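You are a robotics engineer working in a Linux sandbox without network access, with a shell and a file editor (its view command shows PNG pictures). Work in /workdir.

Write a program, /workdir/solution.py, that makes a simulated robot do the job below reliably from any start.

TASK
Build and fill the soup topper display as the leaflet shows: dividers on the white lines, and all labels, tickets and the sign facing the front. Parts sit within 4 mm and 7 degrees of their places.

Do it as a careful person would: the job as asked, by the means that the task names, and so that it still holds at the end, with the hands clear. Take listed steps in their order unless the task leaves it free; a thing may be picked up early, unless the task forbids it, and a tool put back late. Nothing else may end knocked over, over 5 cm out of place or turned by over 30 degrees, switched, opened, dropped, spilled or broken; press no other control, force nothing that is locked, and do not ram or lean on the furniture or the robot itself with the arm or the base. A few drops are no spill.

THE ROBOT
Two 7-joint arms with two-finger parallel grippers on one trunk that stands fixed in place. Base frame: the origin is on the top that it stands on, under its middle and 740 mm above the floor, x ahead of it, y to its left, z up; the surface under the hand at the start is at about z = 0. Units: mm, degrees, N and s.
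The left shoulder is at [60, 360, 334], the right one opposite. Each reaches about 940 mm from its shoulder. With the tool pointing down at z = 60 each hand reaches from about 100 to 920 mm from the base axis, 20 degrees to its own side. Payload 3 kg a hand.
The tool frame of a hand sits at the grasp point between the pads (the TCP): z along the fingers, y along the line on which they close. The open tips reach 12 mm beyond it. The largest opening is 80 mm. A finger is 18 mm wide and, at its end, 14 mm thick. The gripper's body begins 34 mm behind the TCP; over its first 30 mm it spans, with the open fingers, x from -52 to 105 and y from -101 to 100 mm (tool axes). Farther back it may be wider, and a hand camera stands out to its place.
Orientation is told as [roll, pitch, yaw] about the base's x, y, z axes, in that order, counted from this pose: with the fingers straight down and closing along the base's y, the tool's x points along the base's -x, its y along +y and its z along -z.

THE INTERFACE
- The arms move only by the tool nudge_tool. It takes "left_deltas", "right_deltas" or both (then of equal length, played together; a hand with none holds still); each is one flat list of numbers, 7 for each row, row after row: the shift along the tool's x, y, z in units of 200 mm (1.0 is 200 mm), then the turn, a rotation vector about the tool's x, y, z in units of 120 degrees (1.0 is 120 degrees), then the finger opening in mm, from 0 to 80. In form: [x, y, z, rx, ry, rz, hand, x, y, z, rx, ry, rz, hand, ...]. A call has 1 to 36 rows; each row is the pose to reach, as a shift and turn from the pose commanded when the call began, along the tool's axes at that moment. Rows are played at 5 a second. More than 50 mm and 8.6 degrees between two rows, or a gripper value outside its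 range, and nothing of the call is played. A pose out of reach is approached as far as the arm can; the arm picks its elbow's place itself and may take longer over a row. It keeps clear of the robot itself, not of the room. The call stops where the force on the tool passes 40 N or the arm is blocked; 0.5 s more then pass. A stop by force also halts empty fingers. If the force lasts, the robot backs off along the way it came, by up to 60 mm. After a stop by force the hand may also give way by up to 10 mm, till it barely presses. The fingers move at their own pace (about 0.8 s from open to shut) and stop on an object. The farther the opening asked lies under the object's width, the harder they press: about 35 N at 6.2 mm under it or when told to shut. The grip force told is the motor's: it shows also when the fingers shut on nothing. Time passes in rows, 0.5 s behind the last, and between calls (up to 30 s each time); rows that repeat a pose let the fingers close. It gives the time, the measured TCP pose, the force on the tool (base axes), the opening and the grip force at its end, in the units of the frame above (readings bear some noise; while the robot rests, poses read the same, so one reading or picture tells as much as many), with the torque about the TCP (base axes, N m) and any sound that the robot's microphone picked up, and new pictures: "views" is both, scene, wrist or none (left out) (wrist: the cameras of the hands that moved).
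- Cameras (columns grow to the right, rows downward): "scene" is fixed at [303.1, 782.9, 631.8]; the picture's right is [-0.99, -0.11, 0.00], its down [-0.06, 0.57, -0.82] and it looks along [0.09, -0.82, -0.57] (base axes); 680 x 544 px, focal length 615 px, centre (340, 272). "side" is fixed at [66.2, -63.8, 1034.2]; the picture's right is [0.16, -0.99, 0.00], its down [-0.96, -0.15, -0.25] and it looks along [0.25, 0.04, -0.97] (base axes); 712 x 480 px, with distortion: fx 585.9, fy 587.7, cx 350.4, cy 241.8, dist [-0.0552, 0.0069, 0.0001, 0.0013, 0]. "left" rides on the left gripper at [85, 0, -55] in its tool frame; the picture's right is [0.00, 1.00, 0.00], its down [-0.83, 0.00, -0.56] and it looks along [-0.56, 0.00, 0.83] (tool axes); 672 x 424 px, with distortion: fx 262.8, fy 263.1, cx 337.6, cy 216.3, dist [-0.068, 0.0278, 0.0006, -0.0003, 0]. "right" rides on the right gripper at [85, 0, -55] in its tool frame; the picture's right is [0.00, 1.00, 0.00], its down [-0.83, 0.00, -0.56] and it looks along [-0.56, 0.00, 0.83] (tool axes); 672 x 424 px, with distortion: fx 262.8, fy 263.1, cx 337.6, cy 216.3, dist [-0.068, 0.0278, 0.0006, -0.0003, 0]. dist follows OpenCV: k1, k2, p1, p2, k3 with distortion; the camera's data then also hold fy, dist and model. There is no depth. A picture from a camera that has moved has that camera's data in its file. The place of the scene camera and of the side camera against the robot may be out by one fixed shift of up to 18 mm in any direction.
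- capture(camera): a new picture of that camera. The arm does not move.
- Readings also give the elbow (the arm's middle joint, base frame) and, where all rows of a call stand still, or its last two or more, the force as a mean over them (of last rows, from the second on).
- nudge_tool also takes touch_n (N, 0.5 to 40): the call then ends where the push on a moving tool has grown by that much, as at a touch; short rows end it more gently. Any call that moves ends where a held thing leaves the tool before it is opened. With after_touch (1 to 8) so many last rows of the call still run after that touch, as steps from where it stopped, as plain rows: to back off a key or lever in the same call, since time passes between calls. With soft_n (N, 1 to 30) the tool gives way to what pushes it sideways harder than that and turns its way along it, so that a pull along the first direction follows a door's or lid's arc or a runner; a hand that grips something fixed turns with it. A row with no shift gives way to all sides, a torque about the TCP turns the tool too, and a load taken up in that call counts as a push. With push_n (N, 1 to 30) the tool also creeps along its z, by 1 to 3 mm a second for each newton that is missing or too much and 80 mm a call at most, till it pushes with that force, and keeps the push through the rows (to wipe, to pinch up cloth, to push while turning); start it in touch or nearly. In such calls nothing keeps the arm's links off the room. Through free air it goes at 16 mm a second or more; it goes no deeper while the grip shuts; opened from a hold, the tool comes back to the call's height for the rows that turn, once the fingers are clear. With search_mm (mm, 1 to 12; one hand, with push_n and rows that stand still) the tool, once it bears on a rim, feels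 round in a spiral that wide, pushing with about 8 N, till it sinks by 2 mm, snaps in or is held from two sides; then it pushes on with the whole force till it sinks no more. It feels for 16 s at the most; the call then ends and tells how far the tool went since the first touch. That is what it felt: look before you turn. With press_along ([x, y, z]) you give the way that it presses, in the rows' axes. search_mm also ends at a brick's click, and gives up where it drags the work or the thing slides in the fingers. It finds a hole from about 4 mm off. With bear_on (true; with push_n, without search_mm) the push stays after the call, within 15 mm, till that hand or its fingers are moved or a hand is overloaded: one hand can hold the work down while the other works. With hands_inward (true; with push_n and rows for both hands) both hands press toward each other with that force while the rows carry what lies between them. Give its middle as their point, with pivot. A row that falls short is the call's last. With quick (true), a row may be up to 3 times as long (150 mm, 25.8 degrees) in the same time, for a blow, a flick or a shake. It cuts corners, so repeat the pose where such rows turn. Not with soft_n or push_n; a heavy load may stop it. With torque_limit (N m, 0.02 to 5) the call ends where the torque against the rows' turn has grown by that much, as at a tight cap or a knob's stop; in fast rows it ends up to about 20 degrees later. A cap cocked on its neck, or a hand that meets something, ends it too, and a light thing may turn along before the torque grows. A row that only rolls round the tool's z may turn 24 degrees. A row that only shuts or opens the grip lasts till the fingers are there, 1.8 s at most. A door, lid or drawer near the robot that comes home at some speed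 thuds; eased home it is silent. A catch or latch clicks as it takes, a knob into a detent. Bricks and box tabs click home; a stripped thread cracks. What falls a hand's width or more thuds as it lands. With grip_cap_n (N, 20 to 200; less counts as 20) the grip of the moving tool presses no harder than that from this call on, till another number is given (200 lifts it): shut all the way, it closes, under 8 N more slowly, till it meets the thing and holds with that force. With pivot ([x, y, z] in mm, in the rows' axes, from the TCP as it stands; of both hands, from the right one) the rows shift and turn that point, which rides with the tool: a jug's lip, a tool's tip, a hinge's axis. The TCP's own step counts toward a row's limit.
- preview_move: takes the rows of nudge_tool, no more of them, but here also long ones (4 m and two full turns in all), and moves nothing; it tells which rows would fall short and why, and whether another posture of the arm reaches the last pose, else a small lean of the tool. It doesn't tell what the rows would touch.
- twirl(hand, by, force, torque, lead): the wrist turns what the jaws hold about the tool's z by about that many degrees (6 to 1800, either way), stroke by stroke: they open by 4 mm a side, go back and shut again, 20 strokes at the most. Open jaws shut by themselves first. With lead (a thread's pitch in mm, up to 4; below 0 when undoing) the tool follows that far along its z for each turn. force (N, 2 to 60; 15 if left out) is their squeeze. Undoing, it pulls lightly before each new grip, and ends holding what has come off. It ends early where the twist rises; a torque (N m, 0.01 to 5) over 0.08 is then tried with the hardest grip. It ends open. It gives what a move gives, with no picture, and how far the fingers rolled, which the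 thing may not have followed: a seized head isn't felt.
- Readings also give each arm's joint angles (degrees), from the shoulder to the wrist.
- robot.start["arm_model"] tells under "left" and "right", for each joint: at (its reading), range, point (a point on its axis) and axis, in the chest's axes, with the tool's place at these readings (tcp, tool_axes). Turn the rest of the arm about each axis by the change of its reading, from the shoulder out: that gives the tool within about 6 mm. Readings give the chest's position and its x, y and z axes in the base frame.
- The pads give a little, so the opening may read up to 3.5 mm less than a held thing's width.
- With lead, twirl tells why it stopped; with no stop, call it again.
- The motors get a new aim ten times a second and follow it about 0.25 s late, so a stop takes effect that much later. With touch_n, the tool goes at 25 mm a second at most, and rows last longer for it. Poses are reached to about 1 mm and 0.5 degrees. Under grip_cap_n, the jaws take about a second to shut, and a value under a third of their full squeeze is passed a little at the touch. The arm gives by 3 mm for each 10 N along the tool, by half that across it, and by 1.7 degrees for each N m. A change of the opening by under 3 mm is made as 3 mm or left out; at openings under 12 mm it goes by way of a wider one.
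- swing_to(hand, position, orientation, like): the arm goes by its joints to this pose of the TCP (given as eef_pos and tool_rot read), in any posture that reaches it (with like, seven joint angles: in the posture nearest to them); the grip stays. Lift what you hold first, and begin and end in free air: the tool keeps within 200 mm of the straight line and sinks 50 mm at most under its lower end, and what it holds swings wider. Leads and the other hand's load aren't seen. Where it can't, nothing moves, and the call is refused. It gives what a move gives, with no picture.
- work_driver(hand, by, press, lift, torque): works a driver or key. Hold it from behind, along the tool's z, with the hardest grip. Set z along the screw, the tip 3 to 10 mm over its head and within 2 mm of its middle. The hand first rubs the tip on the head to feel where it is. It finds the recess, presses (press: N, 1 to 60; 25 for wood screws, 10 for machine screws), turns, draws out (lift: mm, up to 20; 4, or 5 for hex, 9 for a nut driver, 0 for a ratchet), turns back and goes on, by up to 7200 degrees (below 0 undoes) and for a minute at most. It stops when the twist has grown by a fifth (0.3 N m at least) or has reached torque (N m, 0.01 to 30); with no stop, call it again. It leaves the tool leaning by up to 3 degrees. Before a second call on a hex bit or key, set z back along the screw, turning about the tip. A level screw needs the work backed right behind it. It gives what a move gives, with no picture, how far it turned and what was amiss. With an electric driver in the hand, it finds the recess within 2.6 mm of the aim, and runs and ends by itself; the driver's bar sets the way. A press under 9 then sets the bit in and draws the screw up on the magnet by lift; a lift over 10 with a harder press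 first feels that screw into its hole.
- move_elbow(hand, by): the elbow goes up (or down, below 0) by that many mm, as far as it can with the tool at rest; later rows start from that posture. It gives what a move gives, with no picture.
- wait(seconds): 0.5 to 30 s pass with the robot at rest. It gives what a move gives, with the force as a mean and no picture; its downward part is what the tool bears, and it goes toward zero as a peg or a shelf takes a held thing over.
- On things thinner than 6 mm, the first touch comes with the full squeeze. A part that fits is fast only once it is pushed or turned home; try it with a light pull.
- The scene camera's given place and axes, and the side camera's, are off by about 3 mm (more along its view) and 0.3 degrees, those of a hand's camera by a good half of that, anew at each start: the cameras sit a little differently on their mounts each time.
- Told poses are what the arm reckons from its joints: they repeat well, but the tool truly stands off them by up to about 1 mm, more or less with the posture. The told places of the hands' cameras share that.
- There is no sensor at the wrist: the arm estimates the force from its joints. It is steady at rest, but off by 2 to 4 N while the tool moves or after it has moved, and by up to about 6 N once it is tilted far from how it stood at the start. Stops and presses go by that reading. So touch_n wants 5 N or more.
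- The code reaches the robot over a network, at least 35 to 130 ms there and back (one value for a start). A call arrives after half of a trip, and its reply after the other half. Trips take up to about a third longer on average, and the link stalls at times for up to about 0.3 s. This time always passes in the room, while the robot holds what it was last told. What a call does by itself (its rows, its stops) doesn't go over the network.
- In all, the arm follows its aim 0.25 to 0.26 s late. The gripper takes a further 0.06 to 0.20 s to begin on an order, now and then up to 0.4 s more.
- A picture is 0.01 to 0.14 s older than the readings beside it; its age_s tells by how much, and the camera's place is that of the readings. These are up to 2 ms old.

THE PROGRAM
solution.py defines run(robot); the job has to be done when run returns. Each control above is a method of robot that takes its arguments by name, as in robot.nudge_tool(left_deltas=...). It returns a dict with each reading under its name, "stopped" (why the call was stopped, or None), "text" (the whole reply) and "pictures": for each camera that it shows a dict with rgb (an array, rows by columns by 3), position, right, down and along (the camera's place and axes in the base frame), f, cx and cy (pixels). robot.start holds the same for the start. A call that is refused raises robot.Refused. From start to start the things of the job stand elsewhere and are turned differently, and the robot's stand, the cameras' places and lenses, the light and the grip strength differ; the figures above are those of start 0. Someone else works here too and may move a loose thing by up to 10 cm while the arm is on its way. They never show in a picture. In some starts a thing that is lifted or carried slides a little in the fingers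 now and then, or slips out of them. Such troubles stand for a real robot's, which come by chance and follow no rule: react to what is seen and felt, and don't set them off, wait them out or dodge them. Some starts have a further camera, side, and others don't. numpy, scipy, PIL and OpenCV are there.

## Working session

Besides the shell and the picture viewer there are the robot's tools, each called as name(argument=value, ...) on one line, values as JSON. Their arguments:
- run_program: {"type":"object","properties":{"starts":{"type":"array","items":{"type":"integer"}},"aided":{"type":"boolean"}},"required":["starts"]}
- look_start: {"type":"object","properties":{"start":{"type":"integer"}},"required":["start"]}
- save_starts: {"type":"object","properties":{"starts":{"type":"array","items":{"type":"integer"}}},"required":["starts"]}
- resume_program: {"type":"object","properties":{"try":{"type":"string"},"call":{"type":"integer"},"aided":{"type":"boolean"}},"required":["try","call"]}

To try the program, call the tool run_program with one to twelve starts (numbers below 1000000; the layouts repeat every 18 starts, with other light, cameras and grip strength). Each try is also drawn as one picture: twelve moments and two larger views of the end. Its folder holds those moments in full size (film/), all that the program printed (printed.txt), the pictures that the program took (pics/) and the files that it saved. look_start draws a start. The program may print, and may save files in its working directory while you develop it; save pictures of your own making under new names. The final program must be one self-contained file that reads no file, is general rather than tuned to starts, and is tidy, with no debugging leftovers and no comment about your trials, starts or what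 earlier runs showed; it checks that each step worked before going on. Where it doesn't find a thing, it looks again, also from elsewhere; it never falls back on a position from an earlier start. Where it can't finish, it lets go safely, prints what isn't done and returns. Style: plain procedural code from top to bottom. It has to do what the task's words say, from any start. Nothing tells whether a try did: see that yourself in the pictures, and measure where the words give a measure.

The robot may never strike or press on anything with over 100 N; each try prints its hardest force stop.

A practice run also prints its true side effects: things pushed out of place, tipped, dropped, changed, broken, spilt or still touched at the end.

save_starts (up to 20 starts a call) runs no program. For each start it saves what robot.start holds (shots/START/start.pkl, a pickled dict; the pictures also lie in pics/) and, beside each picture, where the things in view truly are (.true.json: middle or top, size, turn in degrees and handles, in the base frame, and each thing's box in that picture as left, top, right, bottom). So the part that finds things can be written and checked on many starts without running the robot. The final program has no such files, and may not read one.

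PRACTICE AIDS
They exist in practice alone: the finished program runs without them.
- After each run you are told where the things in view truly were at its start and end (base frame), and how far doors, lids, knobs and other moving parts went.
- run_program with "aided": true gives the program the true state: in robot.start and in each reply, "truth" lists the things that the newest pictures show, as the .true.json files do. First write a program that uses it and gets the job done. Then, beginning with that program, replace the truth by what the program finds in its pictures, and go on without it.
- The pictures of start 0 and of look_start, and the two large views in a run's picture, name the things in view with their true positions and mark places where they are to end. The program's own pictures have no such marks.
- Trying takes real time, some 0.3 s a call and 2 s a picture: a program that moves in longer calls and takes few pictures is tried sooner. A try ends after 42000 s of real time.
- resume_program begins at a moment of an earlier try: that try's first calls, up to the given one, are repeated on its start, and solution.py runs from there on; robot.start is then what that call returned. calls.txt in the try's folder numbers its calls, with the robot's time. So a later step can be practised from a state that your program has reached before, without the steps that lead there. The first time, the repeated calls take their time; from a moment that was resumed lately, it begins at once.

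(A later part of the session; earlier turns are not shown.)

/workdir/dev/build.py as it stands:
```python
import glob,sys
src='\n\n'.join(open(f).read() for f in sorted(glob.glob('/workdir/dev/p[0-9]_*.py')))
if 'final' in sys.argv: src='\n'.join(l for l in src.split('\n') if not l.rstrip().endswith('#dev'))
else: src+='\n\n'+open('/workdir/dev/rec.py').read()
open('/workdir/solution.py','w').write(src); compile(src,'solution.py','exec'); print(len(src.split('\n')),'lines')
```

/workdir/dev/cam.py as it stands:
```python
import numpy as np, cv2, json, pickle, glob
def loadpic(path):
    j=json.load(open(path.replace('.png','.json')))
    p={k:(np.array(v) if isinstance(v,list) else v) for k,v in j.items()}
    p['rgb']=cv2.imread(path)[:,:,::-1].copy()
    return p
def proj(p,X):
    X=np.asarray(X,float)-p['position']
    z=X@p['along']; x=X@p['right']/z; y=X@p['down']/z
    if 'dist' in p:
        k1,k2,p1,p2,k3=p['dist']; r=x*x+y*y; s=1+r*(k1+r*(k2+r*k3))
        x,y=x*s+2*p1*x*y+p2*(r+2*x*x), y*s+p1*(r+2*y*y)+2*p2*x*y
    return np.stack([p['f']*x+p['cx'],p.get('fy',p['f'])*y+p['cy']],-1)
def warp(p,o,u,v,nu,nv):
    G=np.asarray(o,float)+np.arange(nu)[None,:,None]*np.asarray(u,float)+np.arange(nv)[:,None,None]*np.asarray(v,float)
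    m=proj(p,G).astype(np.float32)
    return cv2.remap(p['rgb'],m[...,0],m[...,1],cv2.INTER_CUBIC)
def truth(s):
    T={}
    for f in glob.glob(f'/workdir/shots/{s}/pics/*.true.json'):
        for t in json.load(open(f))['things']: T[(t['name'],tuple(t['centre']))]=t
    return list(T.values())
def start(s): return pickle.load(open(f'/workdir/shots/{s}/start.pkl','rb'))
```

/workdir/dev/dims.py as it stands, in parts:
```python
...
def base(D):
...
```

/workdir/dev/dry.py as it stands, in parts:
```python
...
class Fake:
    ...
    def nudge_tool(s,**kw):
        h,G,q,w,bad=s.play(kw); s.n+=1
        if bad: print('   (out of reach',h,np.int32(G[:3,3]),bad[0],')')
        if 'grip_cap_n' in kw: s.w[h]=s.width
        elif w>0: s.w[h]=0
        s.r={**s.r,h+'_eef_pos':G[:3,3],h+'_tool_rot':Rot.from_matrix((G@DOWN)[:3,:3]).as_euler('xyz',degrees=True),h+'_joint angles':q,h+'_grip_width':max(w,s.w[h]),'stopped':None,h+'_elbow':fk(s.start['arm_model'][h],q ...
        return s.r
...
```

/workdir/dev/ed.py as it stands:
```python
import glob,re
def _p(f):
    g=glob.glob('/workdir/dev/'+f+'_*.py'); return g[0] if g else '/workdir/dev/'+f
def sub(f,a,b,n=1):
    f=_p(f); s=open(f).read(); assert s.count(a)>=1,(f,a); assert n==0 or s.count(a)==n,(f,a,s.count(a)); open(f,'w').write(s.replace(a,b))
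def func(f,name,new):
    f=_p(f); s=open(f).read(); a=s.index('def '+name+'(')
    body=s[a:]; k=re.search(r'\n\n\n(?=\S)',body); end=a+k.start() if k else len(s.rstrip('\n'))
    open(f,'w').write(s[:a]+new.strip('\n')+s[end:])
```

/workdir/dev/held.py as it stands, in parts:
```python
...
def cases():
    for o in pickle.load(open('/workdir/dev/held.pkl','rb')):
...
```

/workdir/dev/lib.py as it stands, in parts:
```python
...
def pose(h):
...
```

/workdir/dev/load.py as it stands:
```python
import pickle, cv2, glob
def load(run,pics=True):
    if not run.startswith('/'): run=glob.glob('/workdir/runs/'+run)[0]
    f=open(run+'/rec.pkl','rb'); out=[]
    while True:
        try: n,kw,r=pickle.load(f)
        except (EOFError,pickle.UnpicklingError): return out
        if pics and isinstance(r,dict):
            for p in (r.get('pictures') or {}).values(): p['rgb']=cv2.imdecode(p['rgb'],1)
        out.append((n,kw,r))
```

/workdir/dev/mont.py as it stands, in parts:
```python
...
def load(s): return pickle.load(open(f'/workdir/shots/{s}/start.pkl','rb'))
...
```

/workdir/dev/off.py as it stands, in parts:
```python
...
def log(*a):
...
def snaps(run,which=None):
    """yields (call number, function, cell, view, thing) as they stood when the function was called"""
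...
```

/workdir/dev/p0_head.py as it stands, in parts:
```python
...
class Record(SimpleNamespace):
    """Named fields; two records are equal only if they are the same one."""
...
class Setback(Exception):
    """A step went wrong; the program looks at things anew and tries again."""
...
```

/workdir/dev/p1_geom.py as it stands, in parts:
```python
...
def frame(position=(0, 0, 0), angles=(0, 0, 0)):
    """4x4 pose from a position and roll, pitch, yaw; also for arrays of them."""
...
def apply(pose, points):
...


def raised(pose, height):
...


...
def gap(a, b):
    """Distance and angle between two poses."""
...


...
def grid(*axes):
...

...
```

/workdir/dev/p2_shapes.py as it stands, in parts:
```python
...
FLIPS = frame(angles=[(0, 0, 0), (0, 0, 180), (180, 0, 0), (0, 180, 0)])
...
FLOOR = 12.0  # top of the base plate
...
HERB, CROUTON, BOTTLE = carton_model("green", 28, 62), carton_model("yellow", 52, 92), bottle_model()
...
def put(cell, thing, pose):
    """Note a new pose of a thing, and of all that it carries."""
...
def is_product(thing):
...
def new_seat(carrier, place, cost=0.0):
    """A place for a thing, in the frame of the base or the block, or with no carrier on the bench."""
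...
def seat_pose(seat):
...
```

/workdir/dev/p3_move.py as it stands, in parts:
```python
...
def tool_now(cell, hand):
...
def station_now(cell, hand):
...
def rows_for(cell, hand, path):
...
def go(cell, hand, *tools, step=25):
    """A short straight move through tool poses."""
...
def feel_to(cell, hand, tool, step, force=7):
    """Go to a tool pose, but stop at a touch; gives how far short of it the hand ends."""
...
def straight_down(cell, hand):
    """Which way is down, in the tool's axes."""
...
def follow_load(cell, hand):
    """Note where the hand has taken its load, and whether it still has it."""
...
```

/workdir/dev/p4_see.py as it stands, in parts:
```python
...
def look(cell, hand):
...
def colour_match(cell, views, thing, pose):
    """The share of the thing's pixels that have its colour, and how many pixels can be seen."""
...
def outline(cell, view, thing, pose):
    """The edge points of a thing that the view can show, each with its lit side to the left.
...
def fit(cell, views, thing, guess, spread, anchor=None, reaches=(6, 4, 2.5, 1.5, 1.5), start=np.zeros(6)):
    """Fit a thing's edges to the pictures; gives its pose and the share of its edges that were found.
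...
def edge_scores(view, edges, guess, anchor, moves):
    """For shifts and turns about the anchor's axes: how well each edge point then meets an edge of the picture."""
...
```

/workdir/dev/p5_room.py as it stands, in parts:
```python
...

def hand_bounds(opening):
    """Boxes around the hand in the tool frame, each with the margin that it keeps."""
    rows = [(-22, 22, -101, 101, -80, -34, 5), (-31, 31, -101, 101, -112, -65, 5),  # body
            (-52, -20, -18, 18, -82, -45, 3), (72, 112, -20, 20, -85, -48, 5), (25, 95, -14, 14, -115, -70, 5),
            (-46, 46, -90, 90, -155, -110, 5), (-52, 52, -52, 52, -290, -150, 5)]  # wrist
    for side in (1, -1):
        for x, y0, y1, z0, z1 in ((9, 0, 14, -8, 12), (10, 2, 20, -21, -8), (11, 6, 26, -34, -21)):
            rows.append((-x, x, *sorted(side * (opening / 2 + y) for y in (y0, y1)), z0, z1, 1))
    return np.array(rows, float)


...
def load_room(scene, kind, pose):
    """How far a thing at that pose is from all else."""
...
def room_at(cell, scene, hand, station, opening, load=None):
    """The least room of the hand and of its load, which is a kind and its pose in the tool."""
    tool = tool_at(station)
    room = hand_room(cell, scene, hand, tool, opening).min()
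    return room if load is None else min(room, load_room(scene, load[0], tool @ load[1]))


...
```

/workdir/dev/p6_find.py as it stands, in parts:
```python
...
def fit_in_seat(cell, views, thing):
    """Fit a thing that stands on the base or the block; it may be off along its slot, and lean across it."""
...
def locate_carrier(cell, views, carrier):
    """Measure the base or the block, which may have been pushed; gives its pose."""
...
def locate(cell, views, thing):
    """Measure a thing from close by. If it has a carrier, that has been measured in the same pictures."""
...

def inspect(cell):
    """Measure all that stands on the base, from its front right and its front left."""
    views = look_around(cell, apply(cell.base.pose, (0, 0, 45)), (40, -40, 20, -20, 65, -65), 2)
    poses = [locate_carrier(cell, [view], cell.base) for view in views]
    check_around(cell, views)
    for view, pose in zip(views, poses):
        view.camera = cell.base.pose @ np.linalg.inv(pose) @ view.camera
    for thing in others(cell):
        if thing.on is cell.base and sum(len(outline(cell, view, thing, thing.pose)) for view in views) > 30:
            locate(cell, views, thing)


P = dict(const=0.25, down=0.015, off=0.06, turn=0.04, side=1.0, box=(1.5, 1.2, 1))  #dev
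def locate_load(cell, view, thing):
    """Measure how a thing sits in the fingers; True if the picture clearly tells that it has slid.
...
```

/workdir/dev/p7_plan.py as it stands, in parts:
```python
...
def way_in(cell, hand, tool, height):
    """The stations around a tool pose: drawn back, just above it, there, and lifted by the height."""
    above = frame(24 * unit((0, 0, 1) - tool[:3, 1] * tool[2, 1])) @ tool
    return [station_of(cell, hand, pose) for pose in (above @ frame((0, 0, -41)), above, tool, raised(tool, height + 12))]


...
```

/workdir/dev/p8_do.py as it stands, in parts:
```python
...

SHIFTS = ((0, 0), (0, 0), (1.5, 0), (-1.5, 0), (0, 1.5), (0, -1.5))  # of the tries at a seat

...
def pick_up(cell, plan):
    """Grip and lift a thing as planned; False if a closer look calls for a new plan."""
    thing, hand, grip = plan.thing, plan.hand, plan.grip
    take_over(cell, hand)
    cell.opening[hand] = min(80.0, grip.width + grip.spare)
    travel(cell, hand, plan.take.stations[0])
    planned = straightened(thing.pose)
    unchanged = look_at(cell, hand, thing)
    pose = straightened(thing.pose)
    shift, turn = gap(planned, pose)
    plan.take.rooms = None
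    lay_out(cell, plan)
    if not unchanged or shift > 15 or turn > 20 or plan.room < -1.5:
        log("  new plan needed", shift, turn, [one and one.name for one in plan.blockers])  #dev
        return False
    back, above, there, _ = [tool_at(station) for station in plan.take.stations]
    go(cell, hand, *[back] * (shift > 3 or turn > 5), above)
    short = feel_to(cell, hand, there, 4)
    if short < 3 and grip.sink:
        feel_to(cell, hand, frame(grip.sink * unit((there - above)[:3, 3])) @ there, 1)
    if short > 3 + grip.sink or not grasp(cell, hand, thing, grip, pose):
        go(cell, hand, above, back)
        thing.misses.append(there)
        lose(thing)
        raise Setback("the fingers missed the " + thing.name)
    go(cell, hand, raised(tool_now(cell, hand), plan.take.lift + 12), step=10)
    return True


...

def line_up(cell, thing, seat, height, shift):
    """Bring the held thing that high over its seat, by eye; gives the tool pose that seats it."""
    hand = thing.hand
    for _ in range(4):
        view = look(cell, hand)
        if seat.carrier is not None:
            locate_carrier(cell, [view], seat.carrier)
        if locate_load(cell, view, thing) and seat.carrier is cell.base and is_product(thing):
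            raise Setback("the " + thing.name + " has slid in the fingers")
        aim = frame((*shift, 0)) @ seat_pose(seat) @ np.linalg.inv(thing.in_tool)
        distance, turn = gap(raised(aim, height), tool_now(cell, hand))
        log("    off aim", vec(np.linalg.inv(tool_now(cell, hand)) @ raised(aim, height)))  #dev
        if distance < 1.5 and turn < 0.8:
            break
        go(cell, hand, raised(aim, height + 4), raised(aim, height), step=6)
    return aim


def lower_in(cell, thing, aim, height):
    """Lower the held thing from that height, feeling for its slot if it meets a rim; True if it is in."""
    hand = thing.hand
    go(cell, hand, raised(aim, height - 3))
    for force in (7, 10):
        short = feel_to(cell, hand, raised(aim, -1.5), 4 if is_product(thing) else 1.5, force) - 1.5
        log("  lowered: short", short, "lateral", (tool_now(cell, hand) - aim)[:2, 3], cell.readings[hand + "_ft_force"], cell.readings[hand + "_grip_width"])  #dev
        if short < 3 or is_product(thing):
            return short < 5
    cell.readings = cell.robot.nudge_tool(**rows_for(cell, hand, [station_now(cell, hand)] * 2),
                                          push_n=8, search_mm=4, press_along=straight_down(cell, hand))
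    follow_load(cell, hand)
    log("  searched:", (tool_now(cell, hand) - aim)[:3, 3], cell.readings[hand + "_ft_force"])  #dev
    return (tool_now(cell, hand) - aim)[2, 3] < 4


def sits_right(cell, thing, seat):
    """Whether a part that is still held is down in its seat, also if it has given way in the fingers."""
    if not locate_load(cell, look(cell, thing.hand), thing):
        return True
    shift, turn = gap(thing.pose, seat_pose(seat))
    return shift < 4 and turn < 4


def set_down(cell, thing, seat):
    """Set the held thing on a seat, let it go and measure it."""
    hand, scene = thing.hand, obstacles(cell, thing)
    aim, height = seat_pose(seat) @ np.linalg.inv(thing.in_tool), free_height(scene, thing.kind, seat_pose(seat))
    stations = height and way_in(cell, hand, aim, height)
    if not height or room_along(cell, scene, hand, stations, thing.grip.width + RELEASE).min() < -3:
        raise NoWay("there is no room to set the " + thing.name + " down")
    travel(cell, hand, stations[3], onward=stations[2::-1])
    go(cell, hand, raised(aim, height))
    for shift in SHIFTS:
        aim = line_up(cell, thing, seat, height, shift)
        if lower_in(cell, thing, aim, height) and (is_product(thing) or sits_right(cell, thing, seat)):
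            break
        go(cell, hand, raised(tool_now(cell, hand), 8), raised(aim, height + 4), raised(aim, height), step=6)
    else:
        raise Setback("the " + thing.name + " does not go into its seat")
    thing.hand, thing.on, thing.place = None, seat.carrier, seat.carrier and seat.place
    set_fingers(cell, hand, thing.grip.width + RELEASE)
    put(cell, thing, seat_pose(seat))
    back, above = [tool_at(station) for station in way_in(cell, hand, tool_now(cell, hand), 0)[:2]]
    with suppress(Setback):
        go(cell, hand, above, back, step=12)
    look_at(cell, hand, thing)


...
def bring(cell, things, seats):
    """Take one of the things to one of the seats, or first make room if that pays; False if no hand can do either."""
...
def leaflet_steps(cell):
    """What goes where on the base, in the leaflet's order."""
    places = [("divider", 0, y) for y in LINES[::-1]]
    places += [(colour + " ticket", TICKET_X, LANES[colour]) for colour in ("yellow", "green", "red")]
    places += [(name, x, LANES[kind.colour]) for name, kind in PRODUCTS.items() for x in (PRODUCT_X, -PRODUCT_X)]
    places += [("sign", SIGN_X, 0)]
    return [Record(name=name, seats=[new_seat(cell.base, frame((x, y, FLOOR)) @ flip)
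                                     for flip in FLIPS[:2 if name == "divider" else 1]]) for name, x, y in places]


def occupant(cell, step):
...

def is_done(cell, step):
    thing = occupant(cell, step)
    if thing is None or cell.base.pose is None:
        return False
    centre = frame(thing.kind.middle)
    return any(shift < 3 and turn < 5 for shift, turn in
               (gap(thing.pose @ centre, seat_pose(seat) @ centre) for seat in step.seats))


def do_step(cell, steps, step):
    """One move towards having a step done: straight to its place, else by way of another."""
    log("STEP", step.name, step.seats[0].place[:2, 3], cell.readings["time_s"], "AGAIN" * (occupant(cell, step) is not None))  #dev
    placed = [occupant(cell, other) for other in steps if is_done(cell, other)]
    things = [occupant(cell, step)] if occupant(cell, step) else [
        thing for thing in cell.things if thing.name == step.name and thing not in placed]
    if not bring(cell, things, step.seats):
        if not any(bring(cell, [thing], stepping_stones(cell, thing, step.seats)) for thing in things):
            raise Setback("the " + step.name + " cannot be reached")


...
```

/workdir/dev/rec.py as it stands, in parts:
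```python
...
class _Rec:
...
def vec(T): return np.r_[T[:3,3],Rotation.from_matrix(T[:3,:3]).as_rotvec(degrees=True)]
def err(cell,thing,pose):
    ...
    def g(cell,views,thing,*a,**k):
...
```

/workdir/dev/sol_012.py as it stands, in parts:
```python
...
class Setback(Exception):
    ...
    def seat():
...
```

```bash
cd /workdir/dev && cat p7_plan.py | sed -n 1,45p; sed -n 61,250p p7_plan.py
```

```text
# ---------------------------------------------------------------- choosing a hand and a grip

RELEASE = 9.0  # how much wider than a thing the fingers open to let it go
WIDE = 26.0  # and to take it from the other hand
FOOT_GUARD = 112.0  # the robot keeps a hand about this far from the axis of an arm's foot
IN_THE_AIR = Record(pose=np.eye(4))  # carries the seats to which things are only lifted


def strain(cell, hand, tool):
    """How awkward a tool pose is for an arm; infinite where it is not worth trying."""
    if tool[2, 2] > -0.45 or tool[2, 0] < -0.75:
        return np.inf
    roll, pitch, turn = station_of(cell, hand, tool)[3:]
    out = apply(tool, (0, 0, -190)) - cell.shoulder[hand]
    near, far = np.linalg.norm(out[:2]), np.linalg.norm(out)
    twist = abs(turn - np.degrees(np.arctan2(out[1], out[0])) + SIDE[hand] * 45)
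    if near < 245 or far > 790 or twist > 172:
        return np.inf
    lean = 0.7 * (max(pitch, -2 * pitch) + abs(roll))
    cramp = max(0, 335 - near) * 0.6 + max(0, FOOT_GUARD - foot_room(cell, tool)) * 1.5
    return lean + cramp + max(0, far - 700) * 0.4 + max(0, twist - 140)


def holds(thing):
    """The grips by which a thing can be taken as it stands or lies."""
    if is_upright(thing.pose):
        return thing.kind.grips
    pose, found = straightened(thing.pose), []
    cloud = apply(pose, thing.kind.cloud)
    for point, axis, width in thing.kind.pinches:
        point, axis = apply(pose, point), pose[:3, :3] @ axis
        if abs(axis[2]) > 0.75:
            continue
        up = unit((0, 0, 1) - axis * axis[2])
        heights = ((cloud - point) @ up)[np.abs((cloud - point) @ np.cross(axis, up)) < 9]
        for side, pitch in grid((1, -1), (0, 20, -20, 30, -30, 40, -40, 50, 60)):
            tool = from_axes(point, side * axis, -up) @ frame(angles=(0, pitch, 0))
            reach = 12 * -(tool[:3, 2] @ up) + 9 * abs(tool[:3, 0] @ up)
            rise = max(0, heights.min() + reach + 1.5)
            if rise - reach < heights.max() - 1:
                found.append(Record(pose=np.linalg.inv(pose) @ frame(rise * up) @ tool, width=width, spare=10.0,
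                                    cost=rise + 30 * abs(axis[2]), sink=5 * (rise > 4)))
    return found



def takes(cell, things):
    """Every hand and grip that might take up one of the things."""
    found = []
    for thing in things:
        pose = straightened(thing.pose)
        for grip in holds(thing):
            tool = pose @ grip.pose
            missed = sum(np.linalg.norm((tool - miss)[:3, 3]) < 15 and abs(tool[:3, 1] @ miss[:3, 1]) > 0.8
                         for miss in thing.misses)
            for hand in SIDE:
                cost = strain(cell, hand, tool) + grip.cost + 15 * (hand != cell.working) + 60 * missed
                if cost < np.inf and (is_upright(pose) or not missed):
                    found.append(Record(thing=thing, hand=hand, grip=grip, cost=cost, rooms=None, reached=None))
    return sorted(found, key=lambda take: take.cost)


def plan_for(cell, take, seat, cost=0.0):
    leave = seat_pose(seat) @ take.grip.pose
    cost += take.cost + seat.cost + strain(cell, take.hand, leave) + 5 * (leave[0, 0] + 1)
    return Record(thing=take.thing, hand=take.hand, grip=take.grip, take=take, seat=seat, cost=cost)


def direct_plans(cell, things, seats):
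    """The plans in which one hand takes one of the things to one of the seats."""
    return [plan for take in takes(cell, things) for plan in best_first(plan_for(cell, take, seat) for seat in seats)[:8]]


def has_room(cell, scene, hand, kind, grip, pose):
    """Whether a hand with that grip has room to set a thing down at a pose, and to let it go."""
    height = free_height(scene, kind, pose)
    stations = height and way_in(cell, hand, pose @ grip.pose, height)
    return bool(height) and room_along(cell, scene, hand, stations, grip.width + RELEASE).min() > -1


def meetings(cell, thing, giver, hold, seats):
    """Poses in the air, and grips, for the other hand to take over a thing that is held so, to go to one of the seats.

    The two hands lean away from each other, best with their cameras towards the robot."""
    taker, scene, grips, found = OTHER[giver], obstacles(cell, thing), [], []
    for grip in thing.kind.grips:
        if abs(grip.pose[:3, 2] @ hold.pose[:3, 2]) < 0.55 and grip.pose[2, 2] < -0.45:
            ends = best_first(Record(pose=seat_pose(seat), cost=seat.cost + strain(cell, taker, seat_pose(seat) @ grip.pose))
                              for seat in seats)
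            cost = grip.cost / 3 - 10 * grip.pose[:3, 0] @ hold.pose[:3, 0]
            grips += [Record(grip=grip, ends=ends, cost=cost + end.cost) for end in ends[:1]]
    clear = (one for one in best_first(grips) if fits_hand(thing.kind, one.grip)
             and hands_clear(hold.pose, hold.width + RELEASE, one.grip.pose, min(80, one.grip.width + WIDE))
             and any(has_room(cell, scene, taker, thing.kind, one.grip, end.pose) for end in one.ends[:8]))
    for one in islice(clear, 4):
        first, second = hold.pose[:3, 2], one.grip.pose[:3, 2]
        vee = from_axes((hold.pose + one.grip.pose)[:3, 3] / 2, SIDE[giver] * unit(second - first), -unit(first + second))
        for x, z, tilt, turn in grid((400, 480), (220, 300), (0, -12, 12), (0, -30, 30, -60, 60)):
            pose = frame((x, 0, z), (tilt, 0, turn)) @ np.linalg.inv(vee)
            tools = {giver: pose @ hold.pose, taker: pose @ one.grip.pose}
            cost = sum(strain(cell, hand, tool) + 40 * max(0, tool[0, 0] + 0.3) for hand, tool in tools.items())
            found.append(Record(pose=pose, grip=one.grip, cost=one.cost + cost + abs(turn) / 6))
    return best_first(found)


def passing_plans(cell, thing, seats):
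    """The plans in which one hand lifts a thing so that the other can take it over, for one of the seats."""
    plans = {False: [], True: []}
    for take in takes(cell, [thing]):
        plan = plan_for(cell, take, new_seat(IN_THE_AIR, raised(straightened(thing.pose), 150)))
        lay_out(cell, plan)
        if not plan.blockers or len(plans[True]) < 3 and can_be_cleared(cell, plan):
            for meeting in meetings(cell, thing, take.hand, take.grip, seats)[:1]:
                plan.cost += meeting.cost
                plans[bool(plan.blockers)].append(plan)
        if len(plans[False]) > 20:
            break
    return plans[False] + plans[True]


def fits_hand(kind, grip):
    """Whether the open hand has room round the thing itself."""
    return box_distance(apply(np.linalg.inv(grip.pose), kind.cloud), hand_bounds(grip.width + grip.spare)).min() > 2


def lay_out_take(cell, scene, take):
    """Work out the way to a thing and up with it, and the room that this leaves."""
    kind, grip, pose = take.thing.kind, take.grip, straightened(take.thing.pose)
    take.lift, take.rooms = free_height(scene, kind, pose), np.r_[np.zeros(len(scene.things)), -9]
    if take.lift and fits_hand(kind, grip):
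        take.stations = way_in(cell, take.hand, pose @ grip.pose, take.lift)
        take.rooms = room_along(cell, scene, take.hand, take.stations, grip.width + grip.spare)


def lay_out(cell, plan):
    """Work out a plan's ways in and out, and what stands in them; the bench and its walls count as None."""
    take, goal, scene = plan.take, seat_pose(plan.seat), obstacles(cell, plan.thing)
    if take.rooms is None:
        lay_out_take(cell, scene, take)
    drop = take.rooms[-1] > -1.5 and free_height(scene, plan.thing.kind, goal)
    plan.blockers, plan.room = [None], -9
    if drop:
        plan.leave = way_in(cell, plan.hand, goal @ plan.grip.pose, drop)
        rooms = np.minimum(take.rooms, room_along(cell, scene, plan.hand, plan.leave, plan.grip.width + RELEASE))
        plan.blockers, plan.room = [[*scene.things, None][k] for k in np.flatnonzero(rooms < 0)], rooms.min()


def workable(cell, plan):
    """Whether the arm can do the whole of a plan from where it is."""
    hand, grip, take = plan.hand, plan.grip, plan.take
    load = (plan.thing.kind, np.linalg.inv(grip.pose))
    carry = route(cell, obstacles(cell, plan.thing), hand, take.stations[3], plan.leave[3], grip.width, load)
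    if carry is None:
        return False
    take_over(cell, hand)
    cell.opening[hand] = min(80.0, grip.width + grip.spare)
    if way_to(cell, hand, take.stations[0], take.stations[1:] + carry + plan.leave[2::-1]) is not None:
        return True
    take.reached = take.reached or way_to(cell, hand, take.stations[0], take.stations[1:]) is not None
    return False


def best_first(plans):
    return sorted((plan for plan in plans if plan.cost < np.inf), key=lambda plan: plan.cost)


def can_be_cleared(cell, plan):
    """Whether a plan that is laid out would do, once loose products are out of its way.

    For a fallen thing, products and dividers may also be taken off the base."""
    hand, fallen = plan.hand, not is_upright(plan.thing.pose)
    if not all(one and (is_product(one) and (fallen or one.on is None) or fallen and one.kind is DIVIDER)
               for one in plan.blockers):
        return False
    take, leave = plan.take.stations, plan.leave
    come, carry = bowed(cell, hand, station_now(cell, hand), take[3]), bowed(cell, hand, take[3], leave[3])
    return arm_follows(cell, hand, [*come, take[3], take[2], take[3], *carry, leave[3], leave[2]])


def choose(cell, plans):
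    """The best plan that can be done now, and a better one for which room can be made; each may be None."""
    plans, clear, blocked, tried = best_first(plans)[:600], [], None, 0
    for k, plan in enumerate(plans):
        hindered = plan.take.rooms is not None and plan.take.rooms.min() < 0
        if plan.take.reached is not False and not (hindered and blocked):
            lay_out(cell, plan)
            if not plan.blockers:
                plan.cost += 2 * max(0, 6 - plan.room) + 20 * max(0, 2 - plan.room)
                clear.append(plan)
            elif blocked is None and can_be_cleared(cell, plan):
                blocked = plan
        clear.sort(key=lambda one: one.cost)
        while clear and tried < 40 and (k + 1 == len(plans) or clear[0].cost <= plans[k + 1].cost):
            best = clear.pop(0)
            if best.take.reached is not False:
                tried += 1
                log("  try", best.thing.name, best.hand, best.take.stations[2], best.leave[2], "width", best.grip.width, "cost", best.cost, "room", best.room)  #dev
                if workable(cell, best):
                    return best, blocked
    return None, blocked


def free_spots(cell, thing, attitude=np.eye(4), avoid=()):
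    """New seats on the open bench, away from the stations to avoid, for a thing turned as the attitude tells."""
    (_, back), (right, left) = bench(cell)
    spots = grid(np.arange(180, back - 130, 25), np.arange(right + 130, left - 130, 25))
    scene = obstacles(cell, thing)
    room = cKDTree(scene.points[scene.points[:, 2] < 200, :2]).query(spots)[0]
    from_base = np.abs((spots - cell.base.pose[:2, 3]) @ cell.base.pose[:2, :2])
    feet = np.array([np.linalg.norm(spots - shoulder[:2], axis=1) for shoulder in cell.shoulder.values()])
    distances = np.linalg.norm(spots - thing.pose[:2, 3], axis=1)
    costs = distances / 15 + np.maximum(0, 115 - room) + np.maximum(0, 350 - feet.min(0)) / 3
    costs += np.maximum(0, right + 280 - spots[:, 1]) / 4
    if not is_upright(attitude):  # a hand that sets it up leans, and needs more room
        costs += np.maximum(0, 380 - spots[:, 0]) / 2 + np.maximum(0, 180 - room) / 2
    costs[distances < 60 * (thing.hand is None)] = np.inf
    for station in avoid:
        costs[np.linalg.norm(spots - station[:2], axis=1) < 170] = np.inf
    attitude = resting(thing.kind, attitude)
    radius = np.linalg.norm(apply(attitude, thing.kind.cloud)[:, :2], axis=1).max()
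    costs[(room < radius + 25) | ((from_base[:, 0] < 235) & (from_base[:, 1] < 215))] = np.inf
    chosen = []
    while len(chosen) < 32 and costs.min() < np.inf:
        best = np.argmin(costs)
        chosen += [new_seat(None, frame((*spots[best], 0), (0, 0, turn)) @ attitude, costs[best] + abs(turn) / 8)
                   for turn in range(-135, 181, 45)]
        costs[np.linalg.norm(spots - spots[best], axis=1) < 70] = np.inf
    return chosen


def fixed_seats(cell, thing):
    """The free slots and holders of the base and the block that take a part, either way round."""
    if thing.kind is DIVIDER:
        on_base, on_block = frame([(0, y, FLOOR) for y in LINES]), RAILS
    elif thing.kind is SIGN:
```

```bash
cd /workdir/dev && cat > t52.py <<'E'
from held import *
import off,collections
for a in sys.argv[1:]:
    if '=' in a: k,x=a.split('='); off.P[k]=eval(x)
rng=np.random.default_rng(0); S=collections.defaultdict(lambda:[0,0]); bad=[]
for tag,cell,v,t,tr in cases():
    p0=t.pose.copy(); e=apply(p0,t.kind.middle)-tr['centre']; tilt=np.degrees(np.arccos(min(1,p0[2,2]))); kind=t.name.split()[-1]
    def run(p):
        t.in_tool=np.linalg.inv(v.tool)@p; t.pose=p; s=locate_load(cell,v,t); return s,t.pose
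    if np.abs(e).max()<2.1 and abs(tilt-tr['tilt'])<2.1:
        s,p=run(p0); S[kind,'still'][0]+=not s; S[kind,'still'][1]+=1
        if s: bad.append('FA %s %s %s'%(tag,t.name,np.round(np.hstack(locate_load.info),2)))
        if 'fa' in sys.argv or p0[2,2]<0.98: continue
        for name,m in (('down',(0,rng.uniform(3,14),rng.normal()*2.5)),('turn',(0,0,rng.choice([-1,1])*rng.uniform(6,12)))):
            p=frame((0,0,m[1]))@v.tool@frame((m[0],0,0),(0,m[2],0))@np.linalg.inv(v.tool)@p0
            s,p=run(p); foot=np.linalg.inv(p0)@p; ok=np.linalg.norm(foot[:2,3])<3.2 and foot[2,3]>-4 and (gap(p,p0)[1]<4.5 or kind=='bottle')
            S[kind,name][0]+=ok; S[kind,name][1]+=1
            if not ok and name=='down': bad.append('miss %s %s %s -> %s left %s'%(tag,kind,np.round(m,1),np.round(np.hstack(locate_load.info),2),np.round(vec(foot),0)))
    elif 'v' in sys.argv:
        s,p=run(p0); print(tag,t.name,'err',np.round(e,1),'tilt %.0f/%d'%(tilt,tr['tilt']),'->',s,np.round(apply(p,t.kind.middle)-tr['centre'],1),'%.0f'%np.degrees(np.arccos(min(1,p[2,2]))))
print(sys.argv[1:],' '.join('%s.%s %d/%d'%(k[0][:3],k[1],*x) for k,x in sorted(S.items())))
if bad[:int(os.environ.get('N',14))]: print('\n'.join(bad[:int(os.environ.get('N',14))]))
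E
nproc; for a in "off=0.06" "off=0.12" "off=0.2" "off=0.2 turn=0.025" "off=0.2 turn=0.025 const=0.15 down=0.01" "off=0.15 turn=0.03 side=2" "off=0.15 turn=0.03 side=0.3" "off=0.3 turn=0.03 const=0.2"; do (OMP_NUM_THREADS=1 N=0 python3 t52.py $a &) ; done; sleep 100
```

```text
2
```

```bash
sleep 120; pgrep -fa t52 | wc -l; ls -t /tmp/bash_jobs.*/ | head -3; cat $(ls -td /tmp/bash_jobs.*/*/ | sed -n 2p)stdout
```

```text
0
4b0c65e219e0cat: stdout: No such file or directory
```

```bash
cd /workdir/dev && cat > par.sh <<'E'
#!/bin/bash
# par.sh script "args1" "args2" ... : two at a time
s=$1; shift; printf '%s\n' "$@" | OMP_NUM_THREADS=1 N=0 xargs -P2 -I{} sh -c "python3 $s {}"
E
chmod +x par.sh; time ./par.sh t52.py "off=0.06" "off=0.12" "off=0.2" "off=0.2 turn=0.025" "off=0.2 turn=0.025 const=0.15 down=0.01" "off=0.15 turn=0.03 side=2" "off=0.15 turn=0.03 side=0.3" "off=0.3 turn=0.03 const=0.2"
```

```text
['off=0.06'] bot.down 11/11 bot.still 12/12 bot.turn 11/11 car.down 36/37 car.still 37/37 car.turn 28/37 div.down 51/55 div.still 61/62 div.turn 37/55 sig.down 3/3 sig.still 3/3 sig.turn 0/3 tic.down 18/21 tic.still 21/21 tic.turn 4/21
['off=0.12'] bot.down 11/11 bot.still 12/12 bot.turn 11/11 car.down 35/37 car.still 37/37 car.turn 28/37 div.down 50/55 div.still 61/62 div.turn 40/55 sig.down 2/3 sig.still 3/3 sig.turn 0/3 tic.down 20/21 tic.still 21/21 tic.turn 7/21
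['off=0.2', 'turn=0.025'] bot.down 11/11 bot.still 12/12 bot.turn 11/11 car.down 35/37 car.still 37/37 car.turn 29/37 div.down 47/55 div.still 61/62 div.turn 43/55 sig.down 2/3 sig.still 3/3 sig.turn 3/3 tic.down 18/21 tic.still 21/21 tic.turn 10/21
['off=0.2'] bot.down 11/11 bot.still 12/12 bot.turn 11/11 car.down 35/37 car.still 37/37 car.turn 28/37 div.down 47/55 div.still 61/62 div.turn 40/55 sig.down 2/3 sig.still 3/3 sig.turn 0/3 tic.down 20/21 tic.still 21/21 tic.turn 6/21
['off=0.2', 'turn=0.025', 'const=0.15', 'down=0.01'] bot.down 11/11 bot.still 12/12 bot.turn 11/11 car.down 36/37 car.still 37/37 car.turn 28/37 div.down 46/55 div.still 61/62 div.turn 41/55 sig.down 2/3 sig.still 3/3 sig.turn 2/3 tic.down 18/21 tic.still 21/21 tic.turn 11/21
['off=0.15', 'turn=0.03', 'side=2'] bot.down 11/11 bot.still 12/12 bot.turn 11/11 car.down 36/37 car.still 36/37 car.turn 27/37 div.down 50/55 div.still 61/62 div.turn 46/55 sig.down 2/3 sig.still 3/3 sig.turn 2/3 tic.down 19/21 tic.still 21/21 tic.turn 9/21
['off=0.15', 'turn=0.03', 'side=0.3'] bot.down 11/11 bot.still 12/12 bot.turn 11/11 car.down 34/37 car.still 37/37 car.turn 31/37 div.down 48/55 div.still 61/62 div.turn 39/55 sig.down 2/3 sig.still 3/3 sig.turn 0/3 tic.down 20/21 tic.still 21/21 tic.turn 8/21
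['off=0.3', 'turn=0.03', 'const=0.2'] bot.down 11/11 bot.still 12/12 bot.turn 11/11 car.down 36/37 car.still 37/37 car.turn 29/37 div.down 45/55 div.still 61/62 div.turn 42/55 sig.down 2/3 sig.still 3/3 sig.turn 3/3 tic.down 18/21 tic.still 21/21 tic.turn 8/21
real	2m8.858s
user	3m49.368s
sys	0m25.832s
```

```bash
cd /workdir/dev && cat > e5.py <<'E'
from ed import *
sub('p6','P = dict(const=0.25, down=0.015, off=0.06, turn=0.04, side=1.0, box=(1.5, 1.2, 1))  #dev\n','')
func('p6','locate_load','''def likeliest_slide(cell, view, thing, pose):
    """The shift and turn between the fingers that explains the picture best; None if that is next to none.

    The edges that run from finger to finger tell most, and a slide is most likely straight down."""
    edges, in_tool = outline(cell, view, thing, pose), np.linalg.inv(view.tool) @ pose
    ends = np.abs(edges[:, 3:6] @ in_tool[1, :3]) > 0.7
    if not ends.any():
        return None
    places = apply(in_tool, edges[ends, :3])[:, ::2]
    weights = np.full(len(edges), 1.5 / max(1, np.sum(~ends)))
    weights[ends] = 1 / (cdist(places, places) < 3).sum(1)
    moves = grid(np.arange(-8, 9), [0], np.arange(-10, 19), [0], np.arange(-14, 15), [0])
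    still, up = (np.abs(moves) <= 1).all(1), view.tool[2, :3]
    down = np.maximum(-moves[:, :3] @ up, 0)
    aside = np.linalg.norm(moves[:, :3] + np.outer(down, up), axis=1)
    doubt = 0.22 + 0.012 * down + 0.12 * aside + 0.03 * np.abs(moves[:, 4])
    best = np.argmax(edge_scores(view, edges, pose, view.tool, moves) @ weights - doubt * ~still)
    return None if still[best] else frame(moves[best, :3], moves[best, 3:])


def locate_load(cell, view, thing):
    """Measure how a thing sits in the fingers; True if the picture clearly tells that it has slid."""
    pose = view.tool @ thing.in_tool
    if thing.kind is BOTTLE:
        pose = fit(cell, [view], thing, pose, (0.05, 0.05, 0.05, 0.05, 0.05, 12), pose, (4, 3, 2, 1.5))[0]
    slide = likeliest_slide(cell, view, thing, pose)
    log("    held", thing.name, err(cell, thing, pose), *[] if slide is None else ["SLID", vec(slide)[::2]])  #dev
    thing.in_tool = (np.eye(4) if slide is None else slide) @ np.linalg.inv(view.tool) @ pose
    put(cell, thing, view.tool @ thing.in_tool)
    return slide is not None
''')
sub('p8','SHIFTS = ((0, 0), (0, 0), (1.5, 0), (-1.5, 0), (0, 1.5), (0, -1.5))  # of the tries at a seat',
 'SHIFTS = ((0, 0), (0, 0), (1.5, 1.5), (-1.5, -1.5), (1.5, -1.5), (-1.5, 1.5))  # of the tries at a seat\nDEEP = 8.0  # every slot is deeper than this')
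func('p8','line_up','''def line_up(cell, thing, seat, height, shift):
    """Bring the held thing that high over its seat, by eye; gives the tool pose that seats it."""
    hand = thing.hand
    for _ in range(4):
        view, before = look(cell, hand), thing.pose
        if seat.carrier is not None:
            locate_carrier(cell, [view], seat.carrier)
        slid = locate_load(cell, view, thing)
        if slid and is_product(thing) and seat.carrier is cell.base and thing.pose[:3, 2] @ before[:3, 2] < 0.998:
            raise Setback("the " + thing.name + " has tilted in the fingers")
        aim = frame((*shift, 0)) @ seat_pose(seat) @ np.linalg.inv(thing.in_tool)
        distance, turn = gap(raised(aim, height), tool_now(cell, hand))
        log("    off aim", vec(np.linalg.inv(tool_now(cell, hand)) @ raised(aim, height)))  #dev
        if distance < 1.5 and turn < 0.8:
            break
        go(cell, hand, raised(aim, height + 4), raised(aim, height), step=6)
    return aim
''')
func('p8','lower_in','''def lower_in(cell, thing, seat, aim, height):
    """Lower the held thing from that height, feeling for its slot if it meets a rim; True if it is in.

    One that has slid down in the fingers comes to rest early, but below the rim."""
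    hand, step = thing.hand, 4 if is_product(thing) else 1.5
    go(cell, hand, raised(aim, height - 3))
    first = short = feel_to(cell, hand, raised(aim, -1.5), step) - 1.5
    log("  lowered: short", short, "lateral", (tool_now(cell, hand) - aim)[:2, 3], cell.readings[hand + "_ft_force"], cell.readings[hand + "_grip_width"])  #dev
    if is_product(thing) or seat.carrier is None:
        return short < 13 or seat.carrier is None
    if short > 3:
        short = feel_to(cell, hand, raised(aim, -1.5), step, 10) - 1.5
    if short > DEEP:
        cell.readings = cell.robot.nudge_tool(**rows_for(cell, hand, [station_now(cell, hand)] * 2),
                                              push_n=8, search_mm=4, press_along=straight_down(cell, hand))
        follow_load(cell, hand)
        short = (tool_now(cell, hand) - aim)[2, 3]
        log("  searched:", (tool_now(cell, hand) - aim)[:3, 3], cell.readings[hand + "_ft_force"])  #dev
    return (short < DEEP or first - short > DEEP - 1) and not has_given_way(cell, thing, seat)
''')
func('p8','sits_right','''def has_given_way(cell, thing, seat):
    """Whether a part that is still held has turned in the fingers, and so is not down in its seat."""
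    return locate_load(cell, look(cell, thing.hand), thing) and gap(thing.pose, seat_pose(seat))[1] > 4.5
''')
sub('p8','''    go(cell, hand, raised(aim, height))
    for shift in SHIFTS:
        aim = line_up(cell, thing, seat, height, shift)
        if lower_in(cell, thing, aim, height) and (is_product(thing) or sits_right(cell, thing, seat)):
            break
''','''    height += SAG
    for shift in SHIFTS:
        aim = line_up(cell, thing, seat, height, shift)
        if lower_in(cell, thing, seat, aim, height):
            break
''')
sub('p8','plan.take.lift + 12','plan.take.lift + SAG')
sub('p7','raised(tool, height + 12)','raised(tool, height + SAG)')
sub('p5','def hand_bounds(opening):','SAG = 12.0  # a load may hang this much lower than it is known to\n\n\ndef hand_bounds(opening):')
sub('p5','load_room(scene, load[0], tool @ load[1]))','load_room(scene, load[0], raised(tool @ load[1], -SAG / 2)))')
E
python3 e5.py && cat > t55.py <<'E'
from off import *
import glob
rows=[]
for run in sys.argv[1:]:
  for n,f,cell,v,t in snaps(run,'locate'):
    if t.on is cell.base and len(cell.views)==2:
        cnt=sum(len(outline(cell,w,t,t.pose)) for w in cell.views)
        old=fit(cell,cell.views,t,t.pose,(.3,.3,.3,.2,.2,.3),t.pose,(1.5,1.5))[1]
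        p,s=fit_in_seat(cell,cell.views,t); c=frame(t.kind.middle); g=gap(p@c,t.on.pose@t.place@c); m,seen=colour_match(cell,cell.views,t,p)
        if g[0]>1.8 or g[1]>3 or old<0.55: print(run[-9:],n,t.name[:9],cnt,int(seen),'old %.2f new %.2f'%(old,s),np.round(g,1),err(cell,t,p))
        rows.append(1)
print(len(rows))
E
./par.sh t55.py 021_start14 021_start15 | cut -c1-140 | head -40
```

```text
1_start14 162 yellow ti 78 1155 old 0.98 new 0.98 [0.8 3.5] ERR [0.1, -0.6, -0.1] -0.3 tilt 3.4/2
1_start14 549 divider 39 239 old 0.98 new 0.94 [3.1 2.2] ERR [-0.4, 1.8, 1.7] 0.5 tilt 2.3/0
127
1_start15 694 crouton c 113 6857 old 0.91 new 0.92 [1.9 0.3] ERR [0.6, 0.1, 0.5] 0.0 tilt 0.3/0
1_start15 722 chili bot 119 1758 old 0.69 new 0.71 [2.  0.9] ERR [0.5, -0.1, -1.3] 1.2 tilt 0.2/0
1_start15 748 chili bot 79 998 old 0.79 new 0.76 [2.3 1.9] ERR [0.2, 0.1, -1.1] 0.4 tilt 0.3/0
1_start15 777 chili bot 98 929 old 0.79 new 0.79 [2.  1.9] ERR [0.4, 0.5, -1.0] 3.8 tilt 0.5/0
1_start15 777 sign 298 10507 old 0.73 new 0.87 [2.8 2.9] ERR [0.8, -0.4, -1.4] 0.0 tilt 2.9/2
143
```

```bash
cd /workdir/dev && cat > e6.py <<'E'
from ed import *
sub('p6','''        if thing.on is cell.base and sum(len(outline(cell, view, thing, thing.pose)) for view in views) > 30:
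            locate(cell, views, thing)
''','''        if thing.on is cell.base and missing_edges(cell, views, thing) > 12:
            locate(cell, views, thing)
''')
sub('p6','def inspect(cell):','''def missing_edges(cell, views, thing):
    """How many of the edge points that a thing should show are not where they are expected."""
    support = fit(cell, views, thing, thing.pose, (0.3,) * 6, thing.pose, (1.5, 1.5))[1]
    return (1 - support) * sum(len(outline(cell, view, thing, thing.pose)) for view in views)


def inspect(cell):''')
func('p8','is_done','''def is_done(cell, step):
    """Whether a step's thing sits in its place; one that has been set anew is allowed a little more."""
    thing, more = occupant(cell, step), min(step.repeats, 2)
    if thing is None or cell.base.pose is None:
        return False
    gaps = [gap(thing.pose, seat_pose(seat)) for seat in step.seats]
    return any(shift < 3 + 0.5 * more and turn < 5 + more for shift, turn in gaps)
''')
sub('p8','''    return [Record(name=name, seats=[new_seat(cell.base, frame((x, y, FLOOR)) @ flip)
                                     for flip in FLIPS[:2 if name == "divider" else 1]]) for name, x, y in places]''',
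'''    return [Record(name=name, repeats=0, seats=[new_seat(cell.base, frame((x, y, FLOOR)) @ flip)
                                                for flip in FLIPS[:2 if name == "divider" else 1]])
            for name, x, y in places]''')
sub('p8','''    if not bring(cell, things, step.seats):
''','''    step.repeats += occupant(cell, step) is not None
    if not bring(cell, things, step.seats):
''')
E
python3 e6.py && python3 build.py && cat dall.sh lg.sh ev.sh && python3 dry.py 7 | tail -3
```

```text
2457 lines
#!/bin/bash
cd /workdir/dev; export OMP_NUM_THREADS=1
python3 dry.py 0 1 2 3 4 5 6 7 8 > /tmp/da.txt 2>&1 & python3 dry.py 9 10 11 12 13 14 15 16 17 > /tmp/db.txt 2>&1; wait
cat /tmp/da.txt /tmp/db.txt | grep -v "no truth" | sed 's/there is no clear way for the/noway/g; s#/0\b##g' | cut -c1-300
#!/bin/bash
grep -v "stop: stopped in row.*changed by as much\|move ended\|pads " /workdir/runs/$1/log.txt | sed 's/-0\.0\b/0/g; s/\.0\b//g; s/, /,/g; s/  */ /g' | cut -c1-${2:-200}
#!/bin/bash
# events of a run
/workdir/dev/lg.sh $1 400 | grep "SLIP\|PASS\|SWUNG\|Not done\|SLID\|refound\|SETBACK\|STAND\|not there\|aside\|put away\|AGAIN\|stop:.*\(limit\|block\|left the\)\|DRAG\|dragged\|searched\|Error\|gripped\|REFUSED" | grep -v "left the fingers" | sed 's/stop: stopped in row/stop/; s/(the readings.*//; s/ the force on the tool passed its limit//' | uniq -f1 | cut -c1-${2:-130}
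7 Rdiv/0 Rdiv/0 Rdiv/0 Rdiv/0 Ryel/0 Rcro>aside/0 Rgre/10 Rred/0 Rher/0 Lher/0 Lcro/0 Lcro/0 Lchi/0 Lchi/20 Lsig/0 6s
```

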